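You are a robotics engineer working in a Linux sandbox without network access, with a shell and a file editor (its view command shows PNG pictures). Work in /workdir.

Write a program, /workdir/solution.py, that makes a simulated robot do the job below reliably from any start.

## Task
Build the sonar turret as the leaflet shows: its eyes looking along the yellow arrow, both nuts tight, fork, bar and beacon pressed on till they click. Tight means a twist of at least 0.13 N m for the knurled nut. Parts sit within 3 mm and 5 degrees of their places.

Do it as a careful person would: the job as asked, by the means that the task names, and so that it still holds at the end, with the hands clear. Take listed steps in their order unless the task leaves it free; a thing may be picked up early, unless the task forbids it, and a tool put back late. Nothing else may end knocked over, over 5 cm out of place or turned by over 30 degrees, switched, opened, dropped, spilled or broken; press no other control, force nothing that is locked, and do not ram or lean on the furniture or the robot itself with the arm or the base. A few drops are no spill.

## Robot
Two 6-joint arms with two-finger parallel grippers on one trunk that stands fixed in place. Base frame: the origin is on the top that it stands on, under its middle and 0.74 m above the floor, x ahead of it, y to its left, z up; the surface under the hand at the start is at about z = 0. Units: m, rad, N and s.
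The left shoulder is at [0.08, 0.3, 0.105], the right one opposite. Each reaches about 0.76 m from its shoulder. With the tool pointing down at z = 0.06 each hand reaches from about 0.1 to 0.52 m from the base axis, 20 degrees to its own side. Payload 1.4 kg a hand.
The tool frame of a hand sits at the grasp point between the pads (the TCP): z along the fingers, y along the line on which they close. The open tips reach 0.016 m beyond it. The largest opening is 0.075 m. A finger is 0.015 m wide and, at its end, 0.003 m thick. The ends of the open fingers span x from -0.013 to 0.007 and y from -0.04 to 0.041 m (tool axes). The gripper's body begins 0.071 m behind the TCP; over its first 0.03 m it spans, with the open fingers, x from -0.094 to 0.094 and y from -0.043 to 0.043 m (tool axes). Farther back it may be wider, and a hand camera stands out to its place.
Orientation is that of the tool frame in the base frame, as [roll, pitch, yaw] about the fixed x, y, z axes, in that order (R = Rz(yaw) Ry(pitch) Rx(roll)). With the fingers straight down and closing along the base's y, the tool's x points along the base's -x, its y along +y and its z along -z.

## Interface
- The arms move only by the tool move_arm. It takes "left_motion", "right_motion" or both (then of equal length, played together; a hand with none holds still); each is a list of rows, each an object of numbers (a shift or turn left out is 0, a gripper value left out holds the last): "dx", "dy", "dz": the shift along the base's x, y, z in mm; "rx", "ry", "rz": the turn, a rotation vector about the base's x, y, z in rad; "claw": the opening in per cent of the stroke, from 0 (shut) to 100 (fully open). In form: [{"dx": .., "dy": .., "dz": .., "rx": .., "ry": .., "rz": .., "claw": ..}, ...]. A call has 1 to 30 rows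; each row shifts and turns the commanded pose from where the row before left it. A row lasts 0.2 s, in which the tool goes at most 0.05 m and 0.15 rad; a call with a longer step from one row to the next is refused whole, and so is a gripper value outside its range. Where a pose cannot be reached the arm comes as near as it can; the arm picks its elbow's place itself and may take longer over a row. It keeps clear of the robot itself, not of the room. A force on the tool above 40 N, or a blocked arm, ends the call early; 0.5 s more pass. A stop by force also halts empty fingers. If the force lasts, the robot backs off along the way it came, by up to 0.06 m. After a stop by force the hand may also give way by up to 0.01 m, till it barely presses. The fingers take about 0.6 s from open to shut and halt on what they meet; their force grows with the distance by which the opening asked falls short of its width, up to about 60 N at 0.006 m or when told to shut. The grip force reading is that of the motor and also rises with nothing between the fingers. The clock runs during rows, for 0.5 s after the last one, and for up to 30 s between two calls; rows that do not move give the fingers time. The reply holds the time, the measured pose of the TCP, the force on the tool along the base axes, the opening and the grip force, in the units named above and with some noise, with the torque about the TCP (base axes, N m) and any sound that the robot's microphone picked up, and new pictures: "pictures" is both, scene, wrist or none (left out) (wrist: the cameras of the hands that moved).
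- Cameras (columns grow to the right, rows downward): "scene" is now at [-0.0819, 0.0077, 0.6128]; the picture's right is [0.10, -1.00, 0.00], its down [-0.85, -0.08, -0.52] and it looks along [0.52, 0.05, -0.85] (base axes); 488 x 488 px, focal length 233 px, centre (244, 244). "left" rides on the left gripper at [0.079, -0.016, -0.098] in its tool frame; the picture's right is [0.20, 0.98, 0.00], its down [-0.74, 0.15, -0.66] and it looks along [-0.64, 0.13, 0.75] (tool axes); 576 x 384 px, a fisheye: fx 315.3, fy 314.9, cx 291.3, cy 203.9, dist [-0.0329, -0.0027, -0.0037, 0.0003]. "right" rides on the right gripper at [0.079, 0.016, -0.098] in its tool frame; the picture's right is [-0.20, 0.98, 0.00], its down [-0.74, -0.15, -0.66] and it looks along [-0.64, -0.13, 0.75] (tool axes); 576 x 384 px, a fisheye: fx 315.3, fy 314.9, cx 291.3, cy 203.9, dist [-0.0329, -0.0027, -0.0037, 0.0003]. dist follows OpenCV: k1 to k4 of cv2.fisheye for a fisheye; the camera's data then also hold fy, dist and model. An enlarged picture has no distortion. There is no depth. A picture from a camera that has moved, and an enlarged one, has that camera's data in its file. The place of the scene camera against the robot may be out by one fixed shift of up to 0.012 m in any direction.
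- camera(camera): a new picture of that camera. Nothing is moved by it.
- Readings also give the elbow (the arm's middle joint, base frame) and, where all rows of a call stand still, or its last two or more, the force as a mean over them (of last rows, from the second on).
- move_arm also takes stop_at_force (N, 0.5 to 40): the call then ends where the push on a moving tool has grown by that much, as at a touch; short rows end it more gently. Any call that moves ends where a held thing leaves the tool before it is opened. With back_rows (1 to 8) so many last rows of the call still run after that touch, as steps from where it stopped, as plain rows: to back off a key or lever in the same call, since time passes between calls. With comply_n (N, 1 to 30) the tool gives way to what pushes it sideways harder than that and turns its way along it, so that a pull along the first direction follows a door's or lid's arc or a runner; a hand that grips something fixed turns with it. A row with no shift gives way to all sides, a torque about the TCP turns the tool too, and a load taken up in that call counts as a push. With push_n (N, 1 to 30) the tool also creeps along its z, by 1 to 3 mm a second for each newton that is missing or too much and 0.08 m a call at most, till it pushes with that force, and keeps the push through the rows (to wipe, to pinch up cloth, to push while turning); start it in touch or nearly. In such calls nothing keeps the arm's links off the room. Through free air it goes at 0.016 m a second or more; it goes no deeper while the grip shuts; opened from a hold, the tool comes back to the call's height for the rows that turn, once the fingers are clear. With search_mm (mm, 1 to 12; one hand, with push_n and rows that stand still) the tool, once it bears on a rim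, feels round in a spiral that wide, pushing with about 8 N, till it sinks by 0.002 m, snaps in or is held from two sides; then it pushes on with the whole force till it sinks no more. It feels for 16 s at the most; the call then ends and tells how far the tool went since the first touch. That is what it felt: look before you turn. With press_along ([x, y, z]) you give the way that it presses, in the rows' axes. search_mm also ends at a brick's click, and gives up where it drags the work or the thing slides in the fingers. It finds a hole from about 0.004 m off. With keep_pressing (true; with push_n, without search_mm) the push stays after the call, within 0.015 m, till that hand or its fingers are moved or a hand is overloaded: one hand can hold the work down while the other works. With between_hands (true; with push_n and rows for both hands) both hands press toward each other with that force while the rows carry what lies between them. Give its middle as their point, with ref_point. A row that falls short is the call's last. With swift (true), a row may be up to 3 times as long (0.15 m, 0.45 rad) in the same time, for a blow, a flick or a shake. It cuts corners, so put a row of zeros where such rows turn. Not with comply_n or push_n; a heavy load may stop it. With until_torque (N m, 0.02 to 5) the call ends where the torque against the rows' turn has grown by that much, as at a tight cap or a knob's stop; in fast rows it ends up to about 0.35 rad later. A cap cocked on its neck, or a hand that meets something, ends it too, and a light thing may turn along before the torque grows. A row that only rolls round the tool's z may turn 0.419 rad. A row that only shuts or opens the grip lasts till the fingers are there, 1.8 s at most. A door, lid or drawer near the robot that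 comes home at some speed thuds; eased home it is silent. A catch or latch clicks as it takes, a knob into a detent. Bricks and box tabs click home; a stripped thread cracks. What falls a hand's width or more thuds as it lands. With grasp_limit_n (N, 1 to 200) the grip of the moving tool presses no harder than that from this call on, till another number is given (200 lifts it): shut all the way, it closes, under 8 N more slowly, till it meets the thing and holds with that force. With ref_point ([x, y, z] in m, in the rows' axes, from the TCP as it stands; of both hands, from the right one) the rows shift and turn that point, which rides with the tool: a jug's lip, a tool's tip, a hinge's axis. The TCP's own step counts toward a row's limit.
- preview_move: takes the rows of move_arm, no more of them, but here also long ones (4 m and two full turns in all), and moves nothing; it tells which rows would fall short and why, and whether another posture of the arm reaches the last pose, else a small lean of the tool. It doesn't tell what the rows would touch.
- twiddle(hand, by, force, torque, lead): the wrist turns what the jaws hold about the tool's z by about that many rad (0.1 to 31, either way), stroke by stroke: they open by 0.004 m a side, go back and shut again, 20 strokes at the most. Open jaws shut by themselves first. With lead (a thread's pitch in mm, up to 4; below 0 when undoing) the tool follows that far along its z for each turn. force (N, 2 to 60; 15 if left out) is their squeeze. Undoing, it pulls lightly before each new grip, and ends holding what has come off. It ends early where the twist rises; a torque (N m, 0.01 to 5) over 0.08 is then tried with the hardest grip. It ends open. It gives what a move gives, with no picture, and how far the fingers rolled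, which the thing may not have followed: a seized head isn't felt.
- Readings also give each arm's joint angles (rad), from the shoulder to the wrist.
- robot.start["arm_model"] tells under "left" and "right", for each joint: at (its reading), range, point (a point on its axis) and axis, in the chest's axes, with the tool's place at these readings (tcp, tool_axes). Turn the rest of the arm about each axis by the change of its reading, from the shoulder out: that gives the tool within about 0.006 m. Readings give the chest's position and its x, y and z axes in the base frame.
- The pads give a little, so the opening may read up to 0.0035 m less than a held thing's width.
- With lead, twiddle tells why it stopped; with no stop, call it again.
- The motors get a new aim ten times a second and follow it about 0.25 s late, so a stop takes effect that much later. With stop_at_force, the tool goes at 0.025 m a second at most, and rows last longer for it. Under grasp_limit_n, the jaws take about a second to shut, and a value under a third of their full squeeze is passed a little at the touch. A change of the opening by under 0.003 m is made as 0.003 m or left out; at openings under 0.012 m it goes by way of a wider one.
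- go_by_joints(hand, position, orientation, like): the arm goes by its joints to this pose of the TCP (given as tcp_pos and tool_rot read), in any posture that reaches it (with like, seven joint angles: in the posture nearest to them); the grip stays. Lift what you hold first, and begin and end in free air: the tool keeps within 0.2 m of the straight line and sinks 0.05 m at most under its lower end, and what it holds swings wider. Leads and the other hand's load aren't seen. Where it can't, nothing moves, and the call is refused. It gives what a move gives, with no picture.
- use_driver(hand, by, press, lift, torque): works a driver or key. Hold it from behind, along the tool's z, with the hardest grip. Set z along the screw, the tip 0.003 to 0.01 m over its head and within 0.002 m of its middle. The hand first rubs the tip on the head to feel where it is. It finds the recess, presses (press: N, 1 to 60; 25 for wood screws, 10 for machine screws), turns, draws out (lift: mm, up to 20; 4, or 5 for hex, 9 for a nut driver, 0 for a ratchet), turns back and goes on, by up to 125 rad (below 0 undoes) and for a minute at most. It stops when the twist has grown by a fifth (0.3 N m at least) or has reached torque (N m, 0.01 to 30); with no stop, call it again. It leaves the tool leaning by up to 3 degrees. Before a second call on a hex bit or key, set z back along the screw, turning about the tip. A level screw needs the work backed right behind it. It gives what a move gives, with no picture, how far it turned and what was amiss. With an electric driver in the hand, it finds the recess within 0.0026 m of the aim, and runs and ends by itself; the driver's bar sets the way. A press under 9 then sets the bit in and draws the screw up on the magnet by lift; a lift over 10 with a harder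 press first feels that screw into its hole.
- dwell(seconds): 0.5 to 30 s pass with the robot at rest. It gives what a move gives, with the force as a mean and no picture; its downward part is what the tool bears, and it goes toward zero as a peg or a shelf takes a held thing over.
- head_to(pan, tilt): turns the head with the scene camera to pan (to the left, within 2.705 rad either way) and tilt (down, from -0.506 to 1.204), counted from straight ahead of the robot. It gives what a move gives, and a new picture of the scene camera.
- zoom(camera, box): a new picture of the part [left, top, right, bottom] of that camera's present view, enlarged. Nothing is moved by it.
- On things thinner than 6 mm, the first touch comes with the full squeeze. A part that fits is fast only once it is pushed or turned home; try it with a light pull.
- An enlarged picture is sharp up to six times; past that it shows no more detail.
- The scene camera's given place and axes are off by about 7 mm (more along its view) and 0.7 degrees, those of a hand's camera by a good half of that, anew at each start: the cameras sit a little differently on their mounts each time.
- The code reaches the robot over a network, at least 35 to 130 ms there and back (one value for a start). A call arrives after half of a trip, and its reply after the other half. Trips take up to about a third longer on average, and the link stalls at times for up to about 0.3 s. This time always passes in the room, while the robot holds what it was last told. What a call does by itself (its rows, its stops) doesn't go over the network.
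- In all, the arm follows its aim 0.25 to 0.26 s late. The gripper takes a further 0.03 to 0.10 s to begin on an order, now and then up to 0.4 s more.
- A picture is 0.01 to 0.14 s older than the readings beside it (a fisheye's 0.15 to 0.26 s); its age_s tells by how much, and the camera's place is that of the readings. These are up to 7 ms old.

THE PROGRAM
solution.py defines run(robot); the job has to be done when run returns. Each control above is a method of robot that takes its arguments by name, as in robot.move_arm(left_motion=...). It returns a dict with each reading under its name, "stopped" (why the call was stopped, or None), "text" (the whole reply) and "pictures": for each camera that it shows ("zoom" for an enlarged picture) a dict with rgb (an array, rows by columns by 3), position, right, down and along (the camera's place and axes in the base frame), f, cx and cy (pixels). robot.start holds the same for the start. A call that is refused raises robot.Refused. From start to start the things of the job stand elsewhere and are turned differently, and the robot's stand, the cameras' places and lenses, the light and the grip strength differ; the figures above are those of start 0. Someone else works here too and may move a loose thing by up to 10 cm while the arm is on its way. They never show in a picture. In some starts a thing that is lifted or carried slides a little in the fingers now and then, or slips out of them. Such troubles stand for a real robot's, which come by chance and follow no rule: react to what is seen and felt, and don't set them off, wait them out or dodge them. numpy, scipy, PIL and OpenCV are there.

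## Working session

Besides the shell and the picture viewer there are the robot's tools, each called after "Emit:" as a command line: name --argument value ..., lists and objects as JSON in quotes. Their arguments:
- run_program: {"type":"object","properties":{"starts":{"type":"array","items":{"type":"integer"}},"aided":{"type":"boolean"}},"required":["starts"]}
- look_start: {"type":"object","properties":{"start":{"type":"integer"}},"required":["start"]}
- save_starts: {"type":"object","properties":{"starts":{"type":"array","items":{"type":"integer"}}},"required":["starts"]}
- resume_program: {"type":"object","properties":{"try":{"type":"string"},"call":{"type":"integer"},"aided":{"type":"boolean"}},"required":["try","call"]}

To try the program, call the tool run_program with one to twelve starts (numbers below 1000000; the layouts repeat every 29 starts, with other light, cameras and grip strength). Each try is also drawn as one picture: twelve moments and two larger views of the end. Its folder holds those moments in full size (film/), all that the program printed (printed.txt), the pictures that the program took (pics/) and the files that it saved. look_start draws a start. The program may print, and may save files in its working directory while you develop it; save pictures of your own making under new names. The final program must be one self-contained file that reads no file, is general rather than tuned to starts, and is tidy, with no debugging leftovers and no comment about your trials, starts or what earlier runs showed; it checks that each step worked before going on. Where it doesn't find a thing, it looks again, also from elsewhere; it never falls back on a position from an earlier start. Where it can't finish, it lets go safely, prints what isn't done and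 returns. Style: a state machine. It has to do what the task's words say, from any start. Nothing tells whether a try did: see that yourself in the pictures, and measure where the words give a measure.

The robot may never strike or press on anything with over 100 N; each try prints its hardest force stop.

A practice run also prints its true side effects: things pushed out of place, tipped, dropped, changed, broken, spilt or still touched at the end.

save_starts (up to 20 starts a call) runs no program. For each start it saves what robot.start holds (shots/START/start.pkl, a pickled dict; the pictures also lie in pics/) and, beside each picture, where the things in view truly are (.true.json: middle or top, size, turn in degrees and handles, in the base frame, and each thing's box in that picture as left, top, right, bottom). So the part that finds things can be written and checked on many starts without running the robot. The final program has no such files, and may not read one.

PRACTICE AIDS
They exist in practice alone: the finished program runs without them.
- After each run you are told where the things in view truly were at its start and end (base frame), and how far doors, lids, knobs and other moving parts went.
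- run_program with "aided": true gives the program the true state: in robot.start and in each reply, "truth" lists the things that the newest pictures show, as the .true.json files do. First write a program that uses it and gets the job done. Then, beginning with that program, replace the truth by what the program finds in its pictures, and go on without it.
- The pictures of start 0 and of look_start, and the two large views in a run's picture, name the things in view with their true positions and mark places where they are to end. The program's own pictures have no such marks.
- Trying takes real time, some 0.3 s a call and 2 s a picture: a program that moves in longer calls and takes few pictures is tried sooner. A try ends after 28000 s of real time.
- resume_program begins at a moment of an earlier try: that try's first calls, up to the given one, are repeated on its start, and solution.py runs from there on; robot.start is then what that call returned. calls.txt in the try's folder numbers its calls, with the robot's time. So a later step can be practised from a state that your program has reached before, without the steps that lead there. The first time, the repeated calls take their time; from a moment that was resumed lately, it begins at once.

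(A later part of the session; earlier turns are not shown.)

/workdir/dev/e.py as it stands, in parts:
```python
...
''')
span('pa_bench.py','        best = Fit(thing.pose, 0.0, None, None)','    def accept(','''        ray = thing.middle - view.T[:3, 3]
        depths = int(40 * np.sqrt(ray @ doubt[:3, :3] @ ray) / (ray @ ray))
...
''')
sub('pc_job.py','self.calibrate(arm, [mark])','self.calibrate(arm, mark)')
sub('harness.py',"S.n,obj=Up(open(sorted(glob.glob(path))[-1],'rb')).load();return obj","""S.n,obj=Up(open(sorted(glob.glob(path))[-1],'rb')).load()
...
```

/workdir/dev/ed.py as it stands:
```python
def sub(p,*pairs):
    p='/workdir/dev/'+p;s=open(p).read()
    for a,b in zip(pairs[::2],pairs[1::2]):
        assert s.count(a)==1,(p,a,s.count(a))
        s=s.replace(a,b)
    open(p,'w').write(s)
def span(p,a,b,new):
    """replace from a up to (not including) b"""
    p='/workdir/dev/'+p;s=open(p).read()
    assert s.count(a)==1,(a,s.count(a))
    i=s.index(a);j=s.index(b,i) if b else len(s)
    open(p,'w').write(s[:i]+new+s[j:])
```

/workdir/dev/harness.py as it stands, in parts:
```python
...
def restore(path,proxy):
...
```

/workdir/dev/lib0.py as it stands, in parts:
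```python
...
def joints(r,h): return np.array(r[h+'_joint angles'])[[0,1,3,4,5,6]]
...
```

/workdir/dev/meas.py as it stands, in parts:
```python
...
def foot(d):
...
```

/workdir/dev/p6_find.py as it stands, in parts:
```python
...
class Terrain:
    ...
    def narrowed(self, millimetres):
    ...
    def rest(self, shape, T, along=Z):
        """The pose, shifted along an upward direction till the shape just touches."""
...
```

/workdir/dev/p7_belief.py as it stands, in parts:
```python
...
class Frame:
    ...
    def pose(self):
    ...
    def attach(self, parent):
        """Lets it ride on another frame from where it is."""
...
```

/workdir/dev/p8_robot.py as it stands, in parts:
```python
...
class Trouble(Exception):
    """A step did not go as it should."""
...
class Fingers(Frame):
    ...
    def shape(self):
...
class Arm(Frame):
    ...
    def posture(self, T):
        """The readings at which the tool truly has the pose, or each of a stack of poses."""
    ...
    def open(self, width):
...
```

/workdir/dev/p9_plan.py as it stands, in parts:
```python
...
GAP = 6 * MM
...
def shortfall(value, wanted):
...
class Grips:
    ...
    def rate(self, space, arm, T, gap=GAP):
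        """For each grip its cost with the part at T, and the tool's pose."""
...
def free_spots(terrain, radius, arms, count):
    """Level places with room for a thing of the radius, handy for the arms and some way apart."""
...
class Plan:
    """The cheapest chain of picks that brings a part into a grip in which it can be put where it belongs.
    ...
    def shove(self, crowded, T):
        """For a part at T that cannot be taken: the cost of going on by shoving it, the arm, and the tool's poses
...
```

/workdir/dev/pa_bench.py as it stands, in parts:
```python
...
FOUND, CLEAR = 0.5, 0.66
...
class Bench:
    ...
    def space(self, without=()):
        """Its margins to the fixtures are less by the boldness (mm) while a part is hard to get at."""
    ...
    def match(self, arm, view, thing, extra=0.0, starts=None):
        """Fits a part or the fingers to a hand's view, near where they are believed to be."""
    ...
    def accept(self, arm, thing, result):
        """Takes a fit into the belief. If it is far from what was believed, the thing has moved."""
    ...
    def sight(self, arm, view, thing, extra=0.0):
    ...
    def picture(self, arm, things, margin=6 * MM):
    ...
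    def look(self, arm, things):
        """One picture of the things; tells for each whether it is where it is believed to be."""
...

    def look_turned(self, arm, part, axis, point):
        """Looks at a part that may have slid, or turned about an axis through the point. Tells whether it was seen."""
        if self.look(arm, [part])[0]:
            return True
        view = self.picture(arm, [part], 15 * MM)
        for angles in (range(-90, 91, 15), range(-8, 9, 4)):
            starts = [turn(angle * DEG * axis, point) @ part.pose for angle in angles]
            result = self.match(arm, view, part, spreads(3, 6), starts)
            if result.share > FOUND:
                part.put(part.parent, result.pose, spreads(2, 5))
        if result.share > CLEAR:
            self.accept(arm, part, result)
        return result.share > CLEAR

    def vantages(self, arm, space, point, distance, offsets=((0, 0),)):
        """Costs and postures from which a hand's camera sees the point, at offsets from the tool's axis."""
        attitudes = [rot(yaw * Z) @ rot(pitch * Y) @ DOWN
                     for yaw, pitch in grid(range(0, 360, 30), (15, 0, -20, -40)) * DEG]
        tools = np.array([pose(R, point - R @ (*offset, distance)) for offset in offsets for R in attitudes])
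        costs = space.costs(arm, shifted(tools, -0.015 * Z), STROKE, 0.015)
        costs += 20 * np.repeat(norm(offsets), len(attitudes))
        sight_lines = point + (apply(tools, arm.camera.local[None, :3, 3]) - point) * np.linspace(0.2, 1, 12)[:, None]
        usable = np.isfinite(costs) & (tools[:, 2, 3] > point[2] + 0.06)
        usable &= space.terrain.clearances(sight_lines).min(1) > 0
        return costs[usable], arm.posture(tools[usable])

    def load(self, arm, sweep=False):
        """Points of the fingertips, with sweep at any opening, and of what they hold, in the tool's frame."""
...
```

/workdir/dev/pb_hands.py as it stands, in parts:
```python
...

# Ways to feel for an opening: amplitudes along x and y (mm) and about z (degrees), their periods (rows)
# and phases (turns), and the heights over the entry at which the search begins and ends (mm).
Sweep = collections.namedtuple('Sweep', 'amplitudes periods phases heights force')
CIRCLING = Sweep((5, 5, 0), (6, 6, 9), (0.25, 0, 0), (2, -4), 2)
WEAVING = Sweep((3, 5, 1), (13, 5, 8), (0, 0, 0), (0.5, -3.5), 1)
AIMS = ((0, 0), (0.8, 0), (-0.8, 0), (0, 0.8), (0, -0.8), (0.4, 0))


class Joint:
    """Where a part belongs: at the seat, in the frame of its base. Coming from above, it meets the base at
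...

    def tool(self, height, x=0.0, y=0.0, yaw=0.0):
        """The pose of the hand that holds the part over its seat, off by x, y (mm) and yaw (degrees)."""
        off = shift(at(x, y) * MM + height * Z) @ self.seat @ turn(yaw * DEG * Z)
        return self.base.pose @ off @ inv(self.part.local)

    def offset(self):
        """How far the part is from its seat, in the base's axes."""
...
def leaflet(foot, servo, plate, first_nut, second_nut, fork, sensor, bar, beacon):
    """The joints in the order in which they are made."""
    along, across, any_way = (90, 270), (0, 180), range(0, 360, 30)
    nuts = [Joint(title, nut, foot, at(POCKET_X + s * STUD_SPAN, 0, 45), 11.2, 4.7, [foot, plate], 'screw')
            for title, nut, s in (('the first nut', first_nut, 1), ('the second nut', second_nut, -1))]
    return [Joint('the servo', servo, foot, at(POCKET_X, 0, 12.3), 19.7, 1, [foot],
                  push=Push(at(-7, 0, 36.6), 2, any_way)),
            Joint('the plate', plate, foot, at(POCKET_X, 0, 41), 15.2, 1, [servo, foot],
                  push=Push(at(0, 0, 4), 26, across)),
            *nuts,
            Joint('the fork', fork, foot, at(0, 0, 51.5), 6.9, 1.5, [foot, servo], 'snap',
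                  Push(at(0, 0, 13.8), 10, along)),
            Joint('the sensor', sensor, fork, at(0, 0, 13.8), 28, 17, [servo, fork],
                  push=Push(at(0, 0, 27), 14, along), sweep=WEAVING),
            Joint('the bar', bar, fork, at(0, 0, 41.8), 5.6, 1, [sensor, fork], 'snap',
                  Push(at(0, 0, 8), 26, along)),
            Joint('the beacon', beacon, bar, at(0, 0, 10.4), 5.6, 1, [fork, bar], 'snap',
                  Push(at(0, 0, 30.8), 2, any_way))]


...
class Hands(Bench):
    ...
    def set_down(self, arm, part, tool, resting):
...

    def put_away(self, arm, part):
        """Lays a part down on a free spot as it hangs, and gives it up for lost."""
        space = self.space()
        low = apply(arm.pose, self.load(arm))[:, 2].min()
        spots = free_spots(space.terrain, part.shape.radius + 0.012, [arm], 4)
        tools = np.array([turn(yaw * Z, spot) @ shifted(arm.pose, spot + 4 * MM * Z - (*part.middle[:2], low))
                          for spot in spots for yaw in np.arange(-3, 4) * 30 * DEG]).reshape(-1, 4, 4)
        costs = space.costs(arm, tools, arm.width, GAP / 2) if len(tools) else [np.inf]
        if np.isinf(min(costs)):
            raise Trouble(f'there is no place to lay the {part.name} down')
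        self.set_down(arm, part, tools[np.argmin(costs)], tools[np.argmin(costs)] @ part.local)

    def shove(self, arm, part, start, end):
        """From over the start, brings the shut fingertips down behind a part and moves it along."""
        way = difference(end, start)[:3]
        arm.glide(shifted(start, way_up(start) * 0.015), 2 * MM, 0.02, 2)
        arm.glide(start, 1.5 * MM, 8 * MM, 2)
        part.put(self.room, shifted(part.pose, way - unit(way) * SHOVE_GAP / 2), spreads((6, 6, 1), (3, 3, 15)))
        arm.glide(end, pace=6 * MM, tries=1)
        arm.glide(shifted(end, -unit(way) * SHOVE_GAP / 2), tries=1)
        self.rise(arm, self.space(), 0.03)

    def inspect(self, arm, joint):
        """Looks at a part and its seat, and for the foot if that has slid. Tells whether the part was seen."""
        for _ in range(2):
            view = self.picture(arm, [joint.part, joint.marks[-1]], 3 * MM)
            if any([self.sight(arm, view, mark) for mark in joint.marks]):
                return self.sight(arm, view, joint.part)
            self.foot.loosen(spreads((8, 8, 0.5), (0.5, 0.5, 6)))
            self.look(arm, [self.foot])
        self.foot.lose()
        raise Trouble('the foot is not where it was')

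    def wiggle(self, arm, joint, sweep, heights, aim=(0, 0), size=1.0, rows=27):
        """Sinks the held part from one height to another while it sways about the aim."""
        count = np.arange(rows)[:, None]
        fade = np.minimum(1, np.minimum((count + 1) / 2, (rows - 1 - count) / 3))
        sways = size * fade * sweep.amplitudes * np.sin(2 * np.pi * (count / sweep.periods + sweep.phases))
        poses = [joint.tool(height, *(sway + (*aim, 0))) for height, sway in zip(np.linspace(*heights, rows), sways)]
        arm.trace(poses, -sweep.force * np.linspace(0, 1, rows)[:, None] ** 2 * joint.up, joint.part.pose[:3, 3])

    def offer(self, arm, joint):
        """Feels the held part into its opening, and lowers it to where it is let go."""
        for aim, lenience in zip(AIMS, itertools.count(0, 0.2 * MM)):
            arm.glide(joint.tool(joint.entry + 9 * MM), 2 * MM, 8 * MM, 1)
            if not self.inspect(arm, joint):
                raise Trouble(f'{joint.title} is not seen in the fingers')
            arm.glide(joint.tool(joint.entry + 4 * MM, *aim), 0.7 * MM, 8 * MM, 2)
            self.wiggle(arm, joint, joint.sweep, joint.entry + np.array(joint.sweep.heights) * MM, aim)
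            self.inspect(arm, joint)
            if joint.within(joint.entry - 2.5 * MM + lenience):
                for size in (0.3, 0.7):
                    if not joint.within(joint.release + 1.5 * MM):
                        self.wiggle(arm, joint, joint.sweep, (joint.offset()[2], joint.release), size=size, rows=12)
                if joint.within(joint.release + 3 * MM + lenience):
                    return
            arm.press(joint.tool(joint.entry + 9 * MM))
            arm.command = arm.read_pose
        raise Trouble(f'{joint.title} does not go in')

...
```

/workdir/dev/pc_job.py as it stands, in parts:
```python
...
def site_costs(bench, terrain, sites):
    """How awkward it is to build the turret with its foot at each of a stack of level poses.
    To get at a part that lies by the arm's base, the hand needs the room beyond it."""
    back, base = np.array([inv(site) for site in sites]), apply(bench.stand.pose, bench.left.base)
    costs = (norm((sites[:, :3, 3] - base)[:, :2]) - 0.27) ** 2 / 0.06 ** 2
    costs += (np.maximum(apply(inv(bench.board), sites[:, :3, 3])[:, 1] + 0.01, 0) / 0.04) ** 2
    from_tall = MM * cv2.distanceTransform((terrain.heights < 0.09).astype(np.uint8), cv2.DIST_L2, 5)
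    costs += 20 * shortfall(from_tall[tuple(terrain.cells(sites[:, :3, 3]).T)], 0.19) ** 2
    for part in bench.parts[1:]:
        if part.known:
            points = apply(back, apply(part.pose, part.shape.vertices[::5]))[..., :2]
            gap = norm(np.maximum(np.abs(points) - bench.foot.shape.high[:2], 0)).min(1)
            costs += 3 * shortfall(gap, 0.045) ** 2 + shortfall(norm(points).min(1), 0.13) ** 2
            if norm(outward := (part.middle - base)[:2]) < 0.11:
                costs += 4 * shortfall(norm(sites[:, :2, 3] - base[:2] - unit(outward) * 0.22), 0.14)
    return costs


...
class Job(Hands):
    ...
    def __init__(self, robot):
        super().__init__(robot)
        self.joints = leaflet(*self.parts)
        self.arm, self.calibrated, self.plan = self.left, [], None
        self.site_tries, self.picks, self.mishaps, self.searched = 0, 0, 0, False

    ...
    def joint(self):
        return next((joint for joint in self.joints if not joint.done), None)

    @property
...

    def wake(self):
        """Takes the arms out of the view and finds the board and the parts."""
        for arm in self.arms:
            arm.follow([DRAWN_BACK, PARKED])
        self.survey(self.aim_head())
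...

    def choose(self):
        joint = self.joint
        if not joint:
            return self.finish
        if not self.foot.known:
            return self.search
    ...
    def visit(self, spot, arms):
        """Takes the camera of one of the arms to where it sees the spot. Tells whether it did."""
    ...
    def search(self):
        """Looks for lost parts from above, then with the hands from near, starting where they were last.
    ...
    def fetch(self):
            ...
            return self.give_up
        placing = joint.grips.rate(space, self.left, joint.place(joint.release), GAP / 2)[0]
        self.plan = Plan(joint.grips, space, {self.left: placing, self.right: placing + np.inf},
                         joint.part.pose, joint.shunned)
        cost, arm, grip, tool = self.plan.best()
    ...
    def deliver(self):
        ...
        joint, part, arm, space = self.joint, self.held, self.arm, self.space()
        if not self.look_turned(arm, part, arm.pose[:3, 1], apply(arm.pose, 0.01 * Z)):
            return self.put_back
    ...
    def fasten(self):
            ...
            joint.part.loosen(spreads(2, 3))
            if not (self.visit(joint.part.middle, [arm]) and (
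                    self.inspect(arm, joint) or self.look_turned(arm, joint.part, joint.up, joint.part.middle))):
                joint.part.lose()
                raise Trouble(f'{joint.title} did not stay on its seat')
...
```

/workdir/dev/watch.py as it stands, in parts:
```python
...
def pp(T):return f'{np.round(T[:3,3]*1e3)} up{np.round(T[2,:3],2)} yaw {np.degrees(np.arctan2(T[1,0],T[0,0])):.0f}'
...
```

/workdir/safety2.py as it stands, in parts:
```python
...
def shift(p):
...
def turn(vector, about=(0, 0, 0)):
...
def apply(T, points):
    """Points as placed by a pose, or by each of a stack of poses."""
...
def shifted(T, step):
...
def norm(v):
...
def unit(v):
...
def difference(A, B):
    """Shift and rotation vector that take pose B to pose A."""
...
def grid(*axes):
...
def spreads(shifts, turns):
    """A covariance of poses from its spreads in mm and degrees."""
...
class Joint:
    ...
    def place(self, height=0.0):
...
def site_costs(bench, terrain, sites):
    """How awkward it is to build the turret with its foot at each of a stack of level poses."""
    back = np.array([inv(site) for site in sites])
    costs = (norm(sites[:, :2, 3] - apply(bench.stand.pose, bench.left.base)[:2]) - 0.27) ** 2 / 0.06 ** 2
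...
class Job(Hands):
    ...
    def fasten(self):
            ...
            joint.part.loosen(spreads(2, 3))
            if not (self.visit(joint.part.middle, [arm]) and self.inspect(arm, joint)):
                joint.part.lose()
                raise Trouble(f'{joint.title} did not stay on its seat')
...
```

View /workdir/pics/m.png

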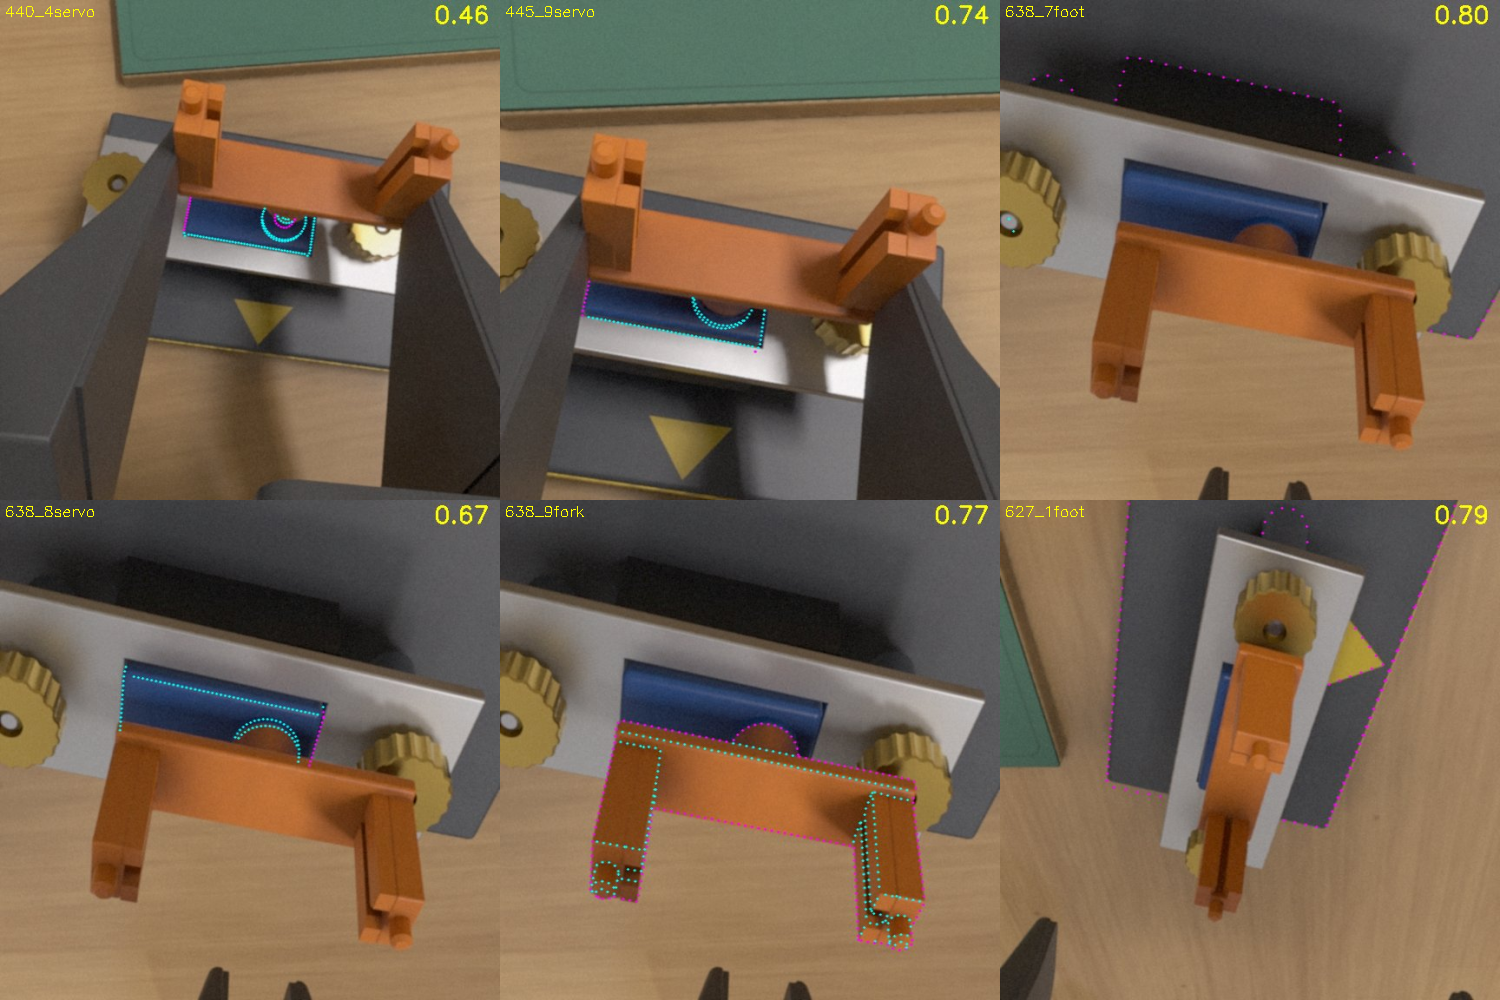

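```bash
cd /workdir; cat > dev/stat2.py <<'EOF'
import glob,re,collections,numpy as np
D=collections.defaultdict(list)
for f in sorted(glob.glob('/workdir/runs/0[56]*/log.txt')):
    if int(f.split('/')[3][:3])<55:continue
    cur=None
    for l in open(f):
        m=re.search(r'== (\w+) the (.*) t=',l)
        if m:
            cur=None
            if m[1]=='insert':cur=[f.split('/')[3],None,0,[]];D[m[2].split()[-1]].append(cur)
        elif cur and 'offer toolz' in l:cur[1]=float(re.search(r'toolz \[(.*?)\]',l)[1].split()[2])
        elif cur and 'inspect' in l:
            e=[float(x) for x in re.search(r'inspect \w+ \[(.*?)\]',l)[1].split()];cur[3].append(e)
for k,v in D.items():
    n=[len(c[3])//2 for c in v];print(k,len(v),sorted(collections.Counter(n).items()))
    for c in v:
        if len(c[3])>=6:print('   ',c[0],c[1],[np.round(e[:3],1).tolist() for e in c[3][1::2]])
print([(round(c[1],2),len(c[3])//2) for c in sorted(D['fork'],key=lambda c:c[1])])
EOF
python dev/stat2.py
```

```text
servo 31 [(1, 29), (2, 2)]
plate 31 [(1, 29), (2, 1), (6, 1)]
    058_start26 -0.99 [[0.9, 0.1, 7.0], [-5.6, 0.7, 18.8], [-5.6, 1.2, 18.8], [1.1, 0.8, 8.1], [-2.7, -0.4, 18.6], [1.0, -0.6, 8.3]]
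nut 61 [(1, 53), (2, 6), (5, 1), (6, 1)]
    058_start22 -0.55 [[2.7, -2.7, 5.4], [-0.3, -0.3, 11.0], [-2.7, -3.3, 8.0], [-3.1, 0.2, 8.1], [1.8, -6.3, 4.6], [-13.1, 2.6, 28.8]]
    065_start102 -0.99 [[1.3, 2.4, 11.9], [-0.0, 1.4, 12.0], [-1.9, 1.7, 12.0], [0.1, 1.2, 11.9], [0.2, -1.2, 5.6]]
fork 34 [(0, 1), (1, 26), (2, 1), (4, 1), (6, 5)]
    058_start23 -0.63 [[-0.4, 0.4, 4.2], [-0.2, 0.3, 4.6], [-0.6, 0.8, 4.4], [-0.3, 0.4, 4.2], [-0.1, 0.3, 4.5], [-0.2, 0.2, 4.2]]
    058_start23 -0.62 [[-0.4, 1.0, 4.1], [-0.2, 0.2, 4.2], [-0.4, -0.1, 4.3], [-0.1, 1.0, 4.0]]
    065_start110 -0.59 [[-0.6, 0.0, 5.8], [-0.5, 0.7, 5.2], [-0.7, 0.4, 6.0], [-0.6, 0.6, 6.5], [-0.5, -0.1, 7.0], [-0.6, 0.7, 6.8]]
    065_start110 -0.5 [[-0.9, 0.0, 7.0], [-0.6, 0.8, 7.1], [-0.9, 0.8, 6.9], [-0.8, 0.8, 7.0], [-0.8, 0.7, 7.4], [-0.8, 0.8, 7.1]]
    065_start110 -0.48 [[-0.7, 1.0, 7.0], [-0.8, 0.9, 7.4], [-1.0, 1.0, 7.4], [-0.8, 1.2, 7.4], [-0.6, 0.9, 7.8], [-0.6, 0.9, 6.6]]
    065_start110 -0.48 [[-0.2, 0.9, 7.5], [-0.5, 0.8, 8.0], [-0.5, 1.0, 6.9], [-0.4, 1.1, 7.6], [-0.5, 1.4, 6.7], [0.0, -0.8, 1.4]]
sensor 24 [(1, 17), (2, 5), (4, 2)]
    055_start12 -0.63 [[-2.5, -2.2, 26.9], [2.3, 2.6, 26.9], [-1.2, -0.1, 27.5], [0.3, -0.4, 21.1]]
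    057_start17 -0.97 [[-0.4, -0.0, 25.7], [3.4, 3.8, 27.4], [-1.9, 2.6, 28.0], [-0.2, 0.6, 23.8]]
bar 24 [(1, 23), (2, 1)]
beacon 24 [(1, 21), (2, 2), (3, 1)]
    059_start43 -0.4 [[0.6, -0.5, 4.3], [0.8, -0.2, 4.0], [0.1, -0.2, 1.7]]
[(-0.75, 1), (-0.73, 1), (-0.72, 1), (-0.72, 1), (-0.71, 1), (-0.69, 1), (-0.63, 1), (-0.63, 6), (-0.63, 1), (-0.62, 4), (-0.62, 1), (-0.59, 6), (-0.53, 1), (-0.53, 2), (-0.52, 1), (-0.52, 1), (-0.51, 1), (-0.51, 1), (-0.5, 6), (-0.49, 1), (-0.48, 6), (-0.48, 6), (-0.41, 1), (-0.4, 1), (-0.4, 1), (-0.4, 1), (-0.4, 0), (-0.4, 1), (-0.39, 1), (-0.39, 1), (-0.39, 1), (-0.39, 1), (-0.38, 1), (-0.25, 1)]
```

```bash
cd /workdir/dev; cat > t11.py <<'EOF'
from t7 import *
job=restore('/workdir/runs/065_start152/ck_488*',None)
jt=job.joints[5];part=jt.part;print(pp(part.pose),part.middle,pp(job.foot.pose),job.stand.pose[:3,3])
part.put(job.room,job.ground.narrowed(2).rest(part.shape,part.pose),spreads(1,1));T=part.pose
F0=job.foot.pose
def trial(F):
  job.foot.put(job.room,F,spreads(1,1));out=[]
  for b in (0,2,4):
    job.boldness=b;space=job.space([part])
    placing = jt.grips.rate(space, job.left, jt.place(jt.release), GAP / 2)[0]
    plan=Plan(jt.grips, space, {job.left: placing, job.right: placing + np.inf},T)
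    c,arm,a,e=plan.shove(job.space(),T)
    out.append(f'{c:.0f}'+(f' {arm.side[0]} {np.round(difference(e,a)[:3]*1e3)} z{a[:3,2]} q{arm.posture(a)}' if arm else ''))
    if c<35:break
  print(pp(F),out,flush=True)
for x,y,yaw in eval(sys.argv[1]):trial(pose(rot(yaw*DEG*Z),at(x,y,14)*MM))
EOF
OMP_NUM_THREADS=1 python t11.py "[(340,100,0),(291,290,0),(327,287,10),(313,267,15),(327,299,0),(276,262,60),(291,290,90)]"
```

```text
[137. 276.  13.] up[0.04 1.   0.02] yaw -13 [0.13 0.26 0.01] [291. 290.  13.] up[0.   0.01 1.  ] yaw -1 [ 0. -0. -0.]
[340. 100.  14.] up[0. 0. 1.] yaw 0 ['14 l [  0. -80.   0.] z[-0.43  0.25 -0.87] q[-0.11 -0.08  0.93  1.23  0.22 -1.24]']
[291. 290.  14.] up[0. 0. 1.] yaw 0 ['inf', 'inf', 'inf']
[327. 287.  14.] up[0. 0. 1.] yaw 10 ['74 l [  0. -49.   0.] z[-0.39 -0.68 -0.62] q[ 0.42  0.16  0.88  1.36 -0.46  1.64]', '74 l [  0. -49.   0.] z[-0.39 -0.68 -0.62] q[ 0.42  0.16  0.88  1.36 -0.46  1.64]', '74 l [  0. -49.   0.] z[-0.39 -0.68 -0.62] q[ 0.42  0.16  0.88  1.36 -0.46  1.64]']
[313. 267.  14.] up[0. 0. 1.] yaw 15 ['76 l [ -1. -38.   0.] z[-0.58  0.33 -0.74] q[-0.16  0.04  0.88  1.37  0.26 -1.85]', '76 l [ -1. -38.   0.] z[-0.58  0.33 -0.74] q[-0.16  0.04  0.88  1.37  0.26 -1.85]', '76 l [ -1. -38.   0.] z[-0.58  0.33 -0.74] q[-0.16  0.04  0.88  1.37  0.26 -1.85]']
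[327. 299.  14.] up[0. 0. 1.] yaw 0 ['77 l [  0. -34.   0.] z[-0.39 -0.68 -0.62] q[ 0.42  0.16  0.88  1.36 -0.46  1.64]', '76 l [-13. -32.   0.] z[-0.58  0.33 -0.74] q[-0.16  0.08  0.84  1.37  0.26 -1.85]', '76 l [-13. -32.   0.] z[-0.58  0.33 -0.74] q[-0.16  0.08  0.84  1.37  0.26 -1.85]']
[276. 262.  14.] up[0. 0. 1.] yaw 60 ['77 l [  0. -20.   0.] z[-0.43  0.25 -0.87] q[-0.11 -0.08  0.93  1.23  0.22 -1.24]', '77 l [  0. -20.   0.] z[-0.43  0.25 -0.87] q[-0.11 -0.08  0.93  1.23  0.22 -1.24]', '77 l [  0. -20.   0.] z[-0.43  0.25 -0.87] q[-0.11 -0.08  0.93  1.23  0.22 -1.24]']
[291. 290.  14.] up[0. 0. 1.] yaw 90 ['16 l [ -4. -98.   0.] z[-0.43  0.25 -0.87] q[-0.11 -0.08  0.93  1.23  0.22 -1.24]']
```

```bash
cd /workdir; python - <<'EOF'
import json,glob,numpy as np
for s in range(29):
    th={}
    for f in glob.glob(f'shots/{s}/pics/*.true.json'):
        for t in json.load(open(f))['things']:th[(t['name'],tuple(t['centre']))]=t
    L=[(n.split()[-1],round(1e3*np.hypot(c[0]-.06,c[1]-.3))) for (n,c) in th if np.hypot(c[0]-.06,c[1]-.3)<.15]
    if L:print(s,L)
EOF
```

```text
3 [('sensor', 109)]
7 [('sensor', 78), ('fork', 123)]
8 [('bar', 148)]
24 [('sensor', 132)]
```

```bash
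cd /workdir/dev; PYTHONPATH=. python - <<'EOF'
from ed import *
span('pa_bench.py','    def look_turned(self','    def vantages(','''    def look_turned(self, arm, part):
        """Looks for a part that has slid, swung between the pads or turned on its seat. Tells whether it was seen."""
        axis, point = (arm.pose[:3, 1], apply(arm.pose, 0.01 * Z)) if part.parent is arm else (Z, part.middle)
        view, T = self.picture(arm, [part], 15 * MM), part.pose
        for angles in (range(-90, 91, 15), range(-8, 9, 4)):
            result = self.match(arm, view, part, spreads(3, 6), [turn(a * DEG * axis, point) @ T for a in angles])
            T = result.pose
        if result.share > CLEAR:
            part.put(part.parent, T, spreads(2, 5))
            self.accept(arm, part, result)
        return result.share > CLEAR

''')
sub('pc_job.py','''        if not self.look_turned(arm, part, arm.pose[:3, 1], apply(arm.pose, 0.01 * Z)):''',
'''        if not (self.look(arm, [part])[0] or self.look_turned(arm, part)) or self.errand:''',
'''            if not (self.visit(joint.part.middle, [arm]) and (
                    self.inspect(arm, joint) or self.look_turned(arm, joint.part, joint.up, joint.part.middle))):
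''','''            if not (self.visit(joint.part.middle, [arm]) and self.inspect(arm, joint)):
''',
'''        self.arm, self.calibrated, self.plan = self.left, [], None
''','''        self.arm, self.calibrated, self.plan, self.errand = self.left, [], None, None
''',
'''        return next((joint for joint in self.joints if not joint.done), None)
''','''        return self.errand or next((joint for joint in self.joints if not joint.done), None)
''',
'''    def wake(self):
''','''    def cornered(self):
        """Close by the left arm's base, a part is reached with the wrist over the site. So it is brought out,
        and what lies next to it, before the fork makes the turret tall. Gives the joint of the next such part."""
        pending, base = [joint for joint in self.joints if not joint.done], apply(self.stand.pose, self.left.base)
        distances = [norm((j.part.middle - base)[:2]) if j.part.parent is self.room else np.inf for j in pending]
        if pending and pending[0].part.name == 'fork' and min(distances[1:]) < 0.1:
            return next(joint for joint, distance in zip(pending, distances) if distance < 0.135)

    def wake(self):
''',
'''    def choose(self):
        joint = self.joint
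''','''    def choose(self):
        if not self.held:
            self.errand = self.cornered()
        joint = self.joint
''',
'''        placing = joint.grips.rate(space, self.left, joint.place(joint.release), GAP / 2)[0]
''','''        placing = joint.grips.rate(space, self.left, joint.place(joint.release), GAP / 2)[0]
        placing = np.zeros_like(placing) if self.errand else placing
''',
'''    """How awkward it is to build the turret with its foot at each of a stack of level poses.
    To get at a part that lies by the arm's base, the hand needs the room beyond it."""
''','''    """How awkward it is to build the turret with its foot at each of a stack of level poses."""
''',
'''            if norm(outward := (part.middle - base)[:2]) < 0.11:
                costs += 4 * shortfall(norm(sites[:, :2, 3] - base[:2] - unit(outward) * 0.22), 0.14)
''','')
sub('pb_hands.py','''# Ways to feel for an opening: amplitudes along x and y (mm) and about z (degrees), their periods (rows)
# and phases (turns), and the heights over the entry at which the search begins and ends (mm).
Sweep = collections.namedtuple('Sweep', 'amplitudes periods phases heights force')
CIRCLING = Sweep((5, 5, 0), (6, 6, 9), (0.25, 0, 0), (2, -4), 2)
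WEAVING = Sweep((3, 5, 1), (13, 5, 8), (0, 0, 0), (0.5, -3.5), 1)
AIMS = ((0, 0), (0.8, 0), (-0.8, 0), (0, 0.8), (0, -0.8), (0.4, 0))
''','''# Ways to feel for an opening: amplitudes along x and y (mm) and about z (degrees), their periods (rows)
# and phases (turns), the heights over the entry at which the search begins and ends (mm), the force (N),
# and the aims (mm) of one try after another.
Sweep = collections.namedtuple('Sweep', 'amplitudes periods phases heights force aims')
CIRCLING = Sweep((5, 5, 0), (6, 6, 9), (0.25, 0, 0), (2, -4), 2,
                 ((0, 0), (0, 0), (0, 1.6), (0, -1.6), (1.6, 0), (-1.6, 0)))
WEAVING = Sweep((3, 5, 1), (13, 5, 8), (0, 0, 0), (0.5, -3.5), 1,
                ((0, 0), (0.8, 0), (-0.8, 0), (0, 0.8), (0, -0.8), (0.4, 0)))
''',
'''    def tool(self, height, x=0.0, y=0.0, yaw=0.0):
        """The pose of the hand that holds the part over its seat, off by x, y (mm) and yaw (degrees)."""
        off = shift(at(x, y) * MM + height * Z) @ self.seat @ turn(yaw * DEG * Z)
        return self.base.pose @ off @ inv(self.part.local)
''','''    def tool(self, height, aim=(0, 0), sway=(0, 0, 0)):
        """The pose of the hand that holds the part over its seat. It is off by the aim (mm),
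        as if the turret leant that way, and by a sway along x and y (mm) and about z (degrees)."""
        lean = turn(np.cross(Z, at(*aim)) / 50, self.seat[:3, 3] + (self.entry - 50 * MM) * Z)
        off = shift(at(*sway[:2]) * MM + height * Z) @ self.seat @ turn(sway[2] * DEG * Z)
        return self.base.pose @ lean @ off @ inv(self.part.local)
''',
'''6.9, 1.5, [foot, servo], 'snap',''','''6.9, 1.5, [foot, plate, servo], 'snap',''',
'''                return self.sight(arm, view, joint.part)
''','''                return self.sight(arm, view, joint.part) or self.look_turned(arm, joint.part)
''',
'''    def wiggle(self, arm, joint, sweep, heights, aim=(0, 0), size=1.0, rows=27):
        """Sinks the held part from one height to another while it sways about the aim."""
        count = np.arange(rows)[:, None]
''','''    def wiggle(self, arm, joint, aim, heights, size=1.0, rows=27):
        """Sinks the held part from one height to another while it sways about the aim."""
        sweep, count = joint.sweep, np.arange(rows)[:, None]
''',
'''joint.tool(height, *(sway + (*aim, 0))) for''','''joint.tool(height, aim, sway) for''',
'''zip(AIMS, itertools''','''zip(joint.sweep.aims, itertools''',
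'''joint.entry + 4 * MM, *aim)''','''joint.entry + 4 * MM, aim)''',
'''self.wiggle(arm, joint, joint.sweep, joint.entry + np.array(joint.sweep.heights) * MM, aim)''','''self.wiggle(arm, joint, aim, joint.entry + np.array(joint.sweep.heights) * MM)''',
'''self.wiggle(arm, joint, joint.sweep, (joint.offset()[2], joint.release), size=size, rows=12)''','''self.wiggle(arm, joint, aim, (joint.offset()[2], joint.release), size, 12)''')
span('pb_hands.py','    def put_away(self','    def shove(self','''    def put_away(self, arm, part):
        """Lays a part down on a free spot, tipped no further than the hand needs for room."""
        space, tools, costs = self.space(), [], []
        spots = free_spots(space.terrain, part.shape.radius + 0.012, [arm], 4)
        for pitch, yaw in grid(range(-60, 61, 20), range(-90, 91, 30)) * DEG:
            tool = turn(yaw * Z) @ arm.pose @ turn(pitch * Y)
            under = at(*apply(tool @ part.local, part.pivot)[:2], apply(tool, self.load(arm))[:, 2].min() - 4 * MM)
            tools += [shifted(tool, spot - under) for spot in spots]
            costs += [10 * abs(pitch)] * len(spots)
        costs = costs + space.costs(arm, np.array(tools), arm.width, GAP / 2) if spots else [np.inf]
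        if np.isinf(min(costs)):
            raise Trouble(f'there is no place to lay the {part.name} down')
        self.set_down(arm, part, tools[np.argmin(costs)], tools[np.argmin(costs)] @ part.local)

''')
EOF
grep -n "def at" -A3 p*.py; OMP_NUM_THREADS=1 python - <<'EOF'
from t7 import *
job=restore('/workdir/runs/065_start152/ck_434*',None);job.errand=None
print(job.cornered().title)
jt=job.joints[4];jt.part.attach(job.left)
print(difference(jt.tool(jt.entry,(0,1.6))@jt.part.local,jt.place(jt.entry))*U)
EOF
```

```text
p3_parts.py:11:def at(x=0.0, y=0.0, z=0.0):
p3_parts.py-12-    return np.array([x, y, z], float)
p3_parts.py-13-
p3_parts.py-14-
--
p6_find.py:123:    def attitudes(self, leaning):
p6_find.py-124-        """Turns in which it may lie: flat, or else leaning on something."""
p6_find.py-125-        leans = [lean * d for lean in (0.4, 0.8) for d in circle(Z, 4)] if leaning else [ORIGIN]
p6_find.py-126-        found = []
--
p7_belief.py:75:    def attach(self, parent):
p7_belief.py-76-        """Lets it ride on another frame from where it is."""
p7_belief.py-77-        before, T = self.slope(self.middle), self.pose
p7_belief.py-78-        self.parent, self.local = parent, inv(parent.pose) @ TTraceback (most recent call last):
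  File "<stdin>", line 2, in <module>
  File "/workdir/dev/harness.py", line 54, in restore
    S.n,obj=Up(open(sorted(glob.glob(path))[-1],'rb')).load()
            ~~~~~~~~~~~~~~~~~~~~~~~~~~~~~~~~~~~~~~~~~~~~~~~^^
TypeError: Sweep.__new__() missing 1 required positional argument: 'aims'
```

```bash
cd /workdir/dev; OMP_NUM_THREADS=1 python - <<'EOF'
from t7 import *
Sweep.__new__.__defaults__=(None,)
job=restore('/workdir/runs/065_start152/ck_434*',None);job.errand=None
print(job.cornered().title)
jt=job.joints[4];jt.part.attach(job.left)
print(difference(jt.tool(jt.entry,(0,1.6))@jt.part.local,jt.place(jt.entry))*U, pp(job.foot.pose))
EOF
cd ..
```

```text
the fork
[ 0.04  1.6  -0.02 -1.83  0.04  0.  ] [291. 290.  14.] up[-0.  0.  1.] yaw -1
```

Emit:
run_program --starts '[65,152,110,123]'

```text
start 65: the program ran to its end; ended at 979 s after 561 calls; force stops 0; side effects: none; picture: runs/066_start65/film.png
truly, at the start (base frame, m): turret foot middle [0.327, 0.287, 0.041], turned 10.0 degrees; blue pan servo middle [0.257, 0.528, 0.01], turned 34.0 degrees; clamp plate middle [0.292, 0.405, 0.025], turned -90.0 degrees; sonar sensor middle [0.129, 0.264, 0.008], turned -12.0 degrees; knurled nut middle [0.337, 0.202, 0.017], turned 20.0 degrees; sensor fork middle [0.125, 0.196, 0.01], turned 74.0 degrees; top bar middle [0.393, 0.406, 0.019], turned -91.0 degrees; red beacon middle [0.111, 0.054, 0.009], turned 21.0 degrees; leaflet middle [0.518, 0.245, 0.133], turned -90.0 degrees; turret parts board middle [0.287, 0.245, 0.013], turned -90.0 degrees
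truly, at the end (base frame, m): turret foot middle [0.284, 0.27, 0.041], turned 14.0 degrees; blue pan servo middle [0.274, 0.267, 0.049], turned 14.0 degrees; clamp plate middle [0.275, 0.267, 0.057], turned -166.0 degrees; sonar sensor middle [0.126, 0.248, 0.008], turned -22.0 degrees; knurled nut middle [0.313, 0.277, 0.065], turned -27.0 degrees; knurled nut middle [0.235, 0.257, 0.065], turned -125.0 degrees; sensor fork middle [0.124, 0.196, 0.01], turned 75.0 degrees; top bar middle [0.393, 0.406, 0.019], turned -92.0 degrees; red beacon middle [0.111, 0.054, 0.009], turned 21.0 degrees
the first nut withstood 0.34 N m
the second nut withstood 0.33 N m
dislodge: there is no way to take the sensor
dislodge: there is no way to take the fork
dislodge: there is no way to take the sensor
dislodge: there is no way to take the sensor
dislodge: there is no way to take the sensor
dislodge: there is no way to take the sensor
the fork cannot be brought into a fit grip
Not done: the fork, the sensor, the bar, the beacon.

start 152: the program ran to its end; ended at 962 s after 603 calls; force stops 0; side effects: none; picture: runs/066_start152/film.png
truly, at the start (base frame, m): turret foot middle [0.327, 0.287, 0.041], turned 10.0 degrees; blue pan servo middle [0.257, 0.528, 0.01], turned 34.0 degrees; clamp plate middle [0.292, 0.405, 0.025], turned -90.0 degrees; sonar sensor middle [0.129, 0.264, 0.008], turned -12.0 degrees; knurled nut middle [0.337, 0.202, 0.017], turned 20.0 degrees; sensor fork middle [0.125, 0.196, 0.01], turned 74.0 degrees; top bar middle [0.393, 0.406, 0.019], turned -91.0 degrees; red beacon middle [0.111, 0.054, 0.009], turned 21.0 degrees; leaflet middle [0.518, 0.245, 0.133], turned -90.0 degrees; turret parts board middle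 [0.287, 0.245, 0.013], turned -90.0 degrees
truly, at the end (base frame, m): turret foot middle [0.286, 0.271, 0.041], turned 14.0 degrees; blue pan servo middle [0.276, 0.269, 0.049], turned 14.0 degrees; clamp plate middle [0.276, 0.269, 0.057], turned -166.0 degrees; sonar sensor middle [0.129, 0.264, 0.008], turned -12.0 degrees; knurled nut middle [0.315, 0.279, 0.065], turned -25.0 degrees; knurled nut middle [0.237, 0.259, 0.065], turned -114.0 degrees; sensor fork middle [0.285, 0.271, 0.089], turned 15.0 degrees; top bar middle [0.393, 0.406, 0.019], turned -92.0 degrees; red beacon middle [0.111, 0.054, 0.009], turned 21.0 degrees
the first nut withstood 0.33 N m
the second nut withstood 0.36 N m
dislodge: there is no way to take the sensor
dislodge: there is no way to take the sensor
dislodge: there is no way to take the sensor
dislodge: there is no way to take the sensor
dislodge: there is no way to take the sensor
dislodge: there is no way to take the sensor
dislodge: there is no way to take the sensor
dislodge: there is no way to take the sensor
dislodge: there is no way to take the sensor
dislodge: there is no way to take the sensor
Not done: the sensor, the bar, the beacon.

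start 110: the program ran to its end; ended at 925 s after 565 calls; force stops 0; side effects: none; picture: runs/066_start110/film.png
truly, at the start (base frame, m): turret foot middle [0.246, 0.279, 0.035], turned 113.0 degrees; blue pan servo middle [0.226, 0.093, 0.034], turned 78.0 degrees; clamp plate middle [0.447, 0.216, 0.025], turned -135.0 degrees; sonar sensor middle [0.146, 0.12, 0.016], turned 136.0 degrees; knurled nut middle [0.577, 0.211, 0.017], turned 15.0 degrees; sensor fork middle [0.199, -0.083, 0.018], turned 120.0 degrees; top bar middle [0.373, 0.169, 0.019], turned -42.0 degrees; red beacon middle [0.421, 0.09, 0.02], turned 164.0 degrees; turret parts board middle [0.33, 0.107, 0.013], turned -135.0 degrees; leaflet middle [0.492, -0.058, 0.133], turned -135.0 degrees; teal club t-shirt middle [0.695, 0.439, 0.043], its own corners (two of the hem, then the upper outer ends) [[0.779, 0.532, 0.009], [0.692, 0.413, 0.002], [0.69, 0.582, 0.003], [0.797, 0.453, 0.001]], the middle of its top edge [0.583, 0.367, 0.011], 13% lying open
truly, at the end (base frame, m): turret foot middle [0.325, 0.397, 0.03], turned -151.0 degrees; blue pan servo middle [0.333, 0.401, 0.038], turned -151.0 degrees; clamp plate middle [0.333, 0.401, 0.046], turned -151.0 degrees; sonar sensor middle [0.323, 0.401, 0.082], turned -151.0 degrees; knurled nut middle [0.298, 0.382, 0.054], turned -43.0 degrees; knurled nut middle [0.369, 0.421, 0.054], turned 5.0 degrees; sensor fork middle [0.325, 0.397, 0.078], turned 29.0 degrees; top bar middle [0.325, 0.397, 0.105], turned 29.0 degrees; red beacon middle [0.325, 0.397, 0.122], turned -84.0 degrees
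the first nut withstood 0.35 N m
the second nut withstood 0.37 N m
The turret is built.

start 123: the program ran to its end; ended at 1006 s after 634 calls; force stops 0; side effects: none; picture: runs/066_start123/film.png
truly, at the start (base frame, m): turret foot middle [0.327, 0.287, 0.041], turned 10.0 degrees; blue pan servo middle [0.257, 0.528, 0.01], turned 34.0 degrees; clamp plate middle [0.292, 0.405, 0.025], turned -90.0 degrees; sonar sensor middle [0.129, 0.264, 0.008], turned -12.0 degrees; knurled nut middle [0.337, 0.202, 0.017], turned 20.0 degrees; sensor fork middle [0.125, 0.196, 0.01], turned 74.0 degrees; top bar middle [0.393, 0.406, 0.019], turned -91.0 degrees; red beacon middle [0.111, 0.054, 0.009], turned 21.0 degrees; leaflet middle [0.518, 0.245, 0.133], turned -90.0 degrees; turret parts board middle [0.287, 0.245, 0.013], turned -90.0 degrees
truly, at the end (base frame, m): turret foot middle [0.281, 0.274, 0.041], turned 13.0 degrees; blue pan servo middle [0.271, 0.272, 0.049], turned 13.0 degrees; clamp plate middle [0.271, 0.273, 0.057], turned -167.0 degrees; sonar sensor middle [0.129, 0.264, 0.008], turned -12.0 degrees; knurled nut middle [0.31, 0.281, 0.065], turned 11.0 degrees; knurled nut middle [0.232, 0.263, 0.065], turned 22.0 degrees; sensor fork middle [0.281, 0.274, 0.089], turned 14.0 degrees; top bar middle [0.393, 0.406, 0.019], turned -92.0 degrees; red beacon middle [0.111, 0.054, 0.009], turned 21.0 degrees
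the first nut withstood 0.39 N m
the second nut withstood 0.37 N m
dislodge: there is no way to take the sensor
dislodge: there is no way to take the sensor
dislodge: there is no way to take the sensor
dislodge: there is no way to take the sensor
dislodge: there is no way to take the sensor
dislodge: there is no way to take the sensor
dislodge: there is no way to take the sensor
dislodge: there is no way to take the sensor
dislodge: there is no way to take the sensor
dislodge: there is no way to take the sensor
Not done: the sensor, the bar, the beacon.
```

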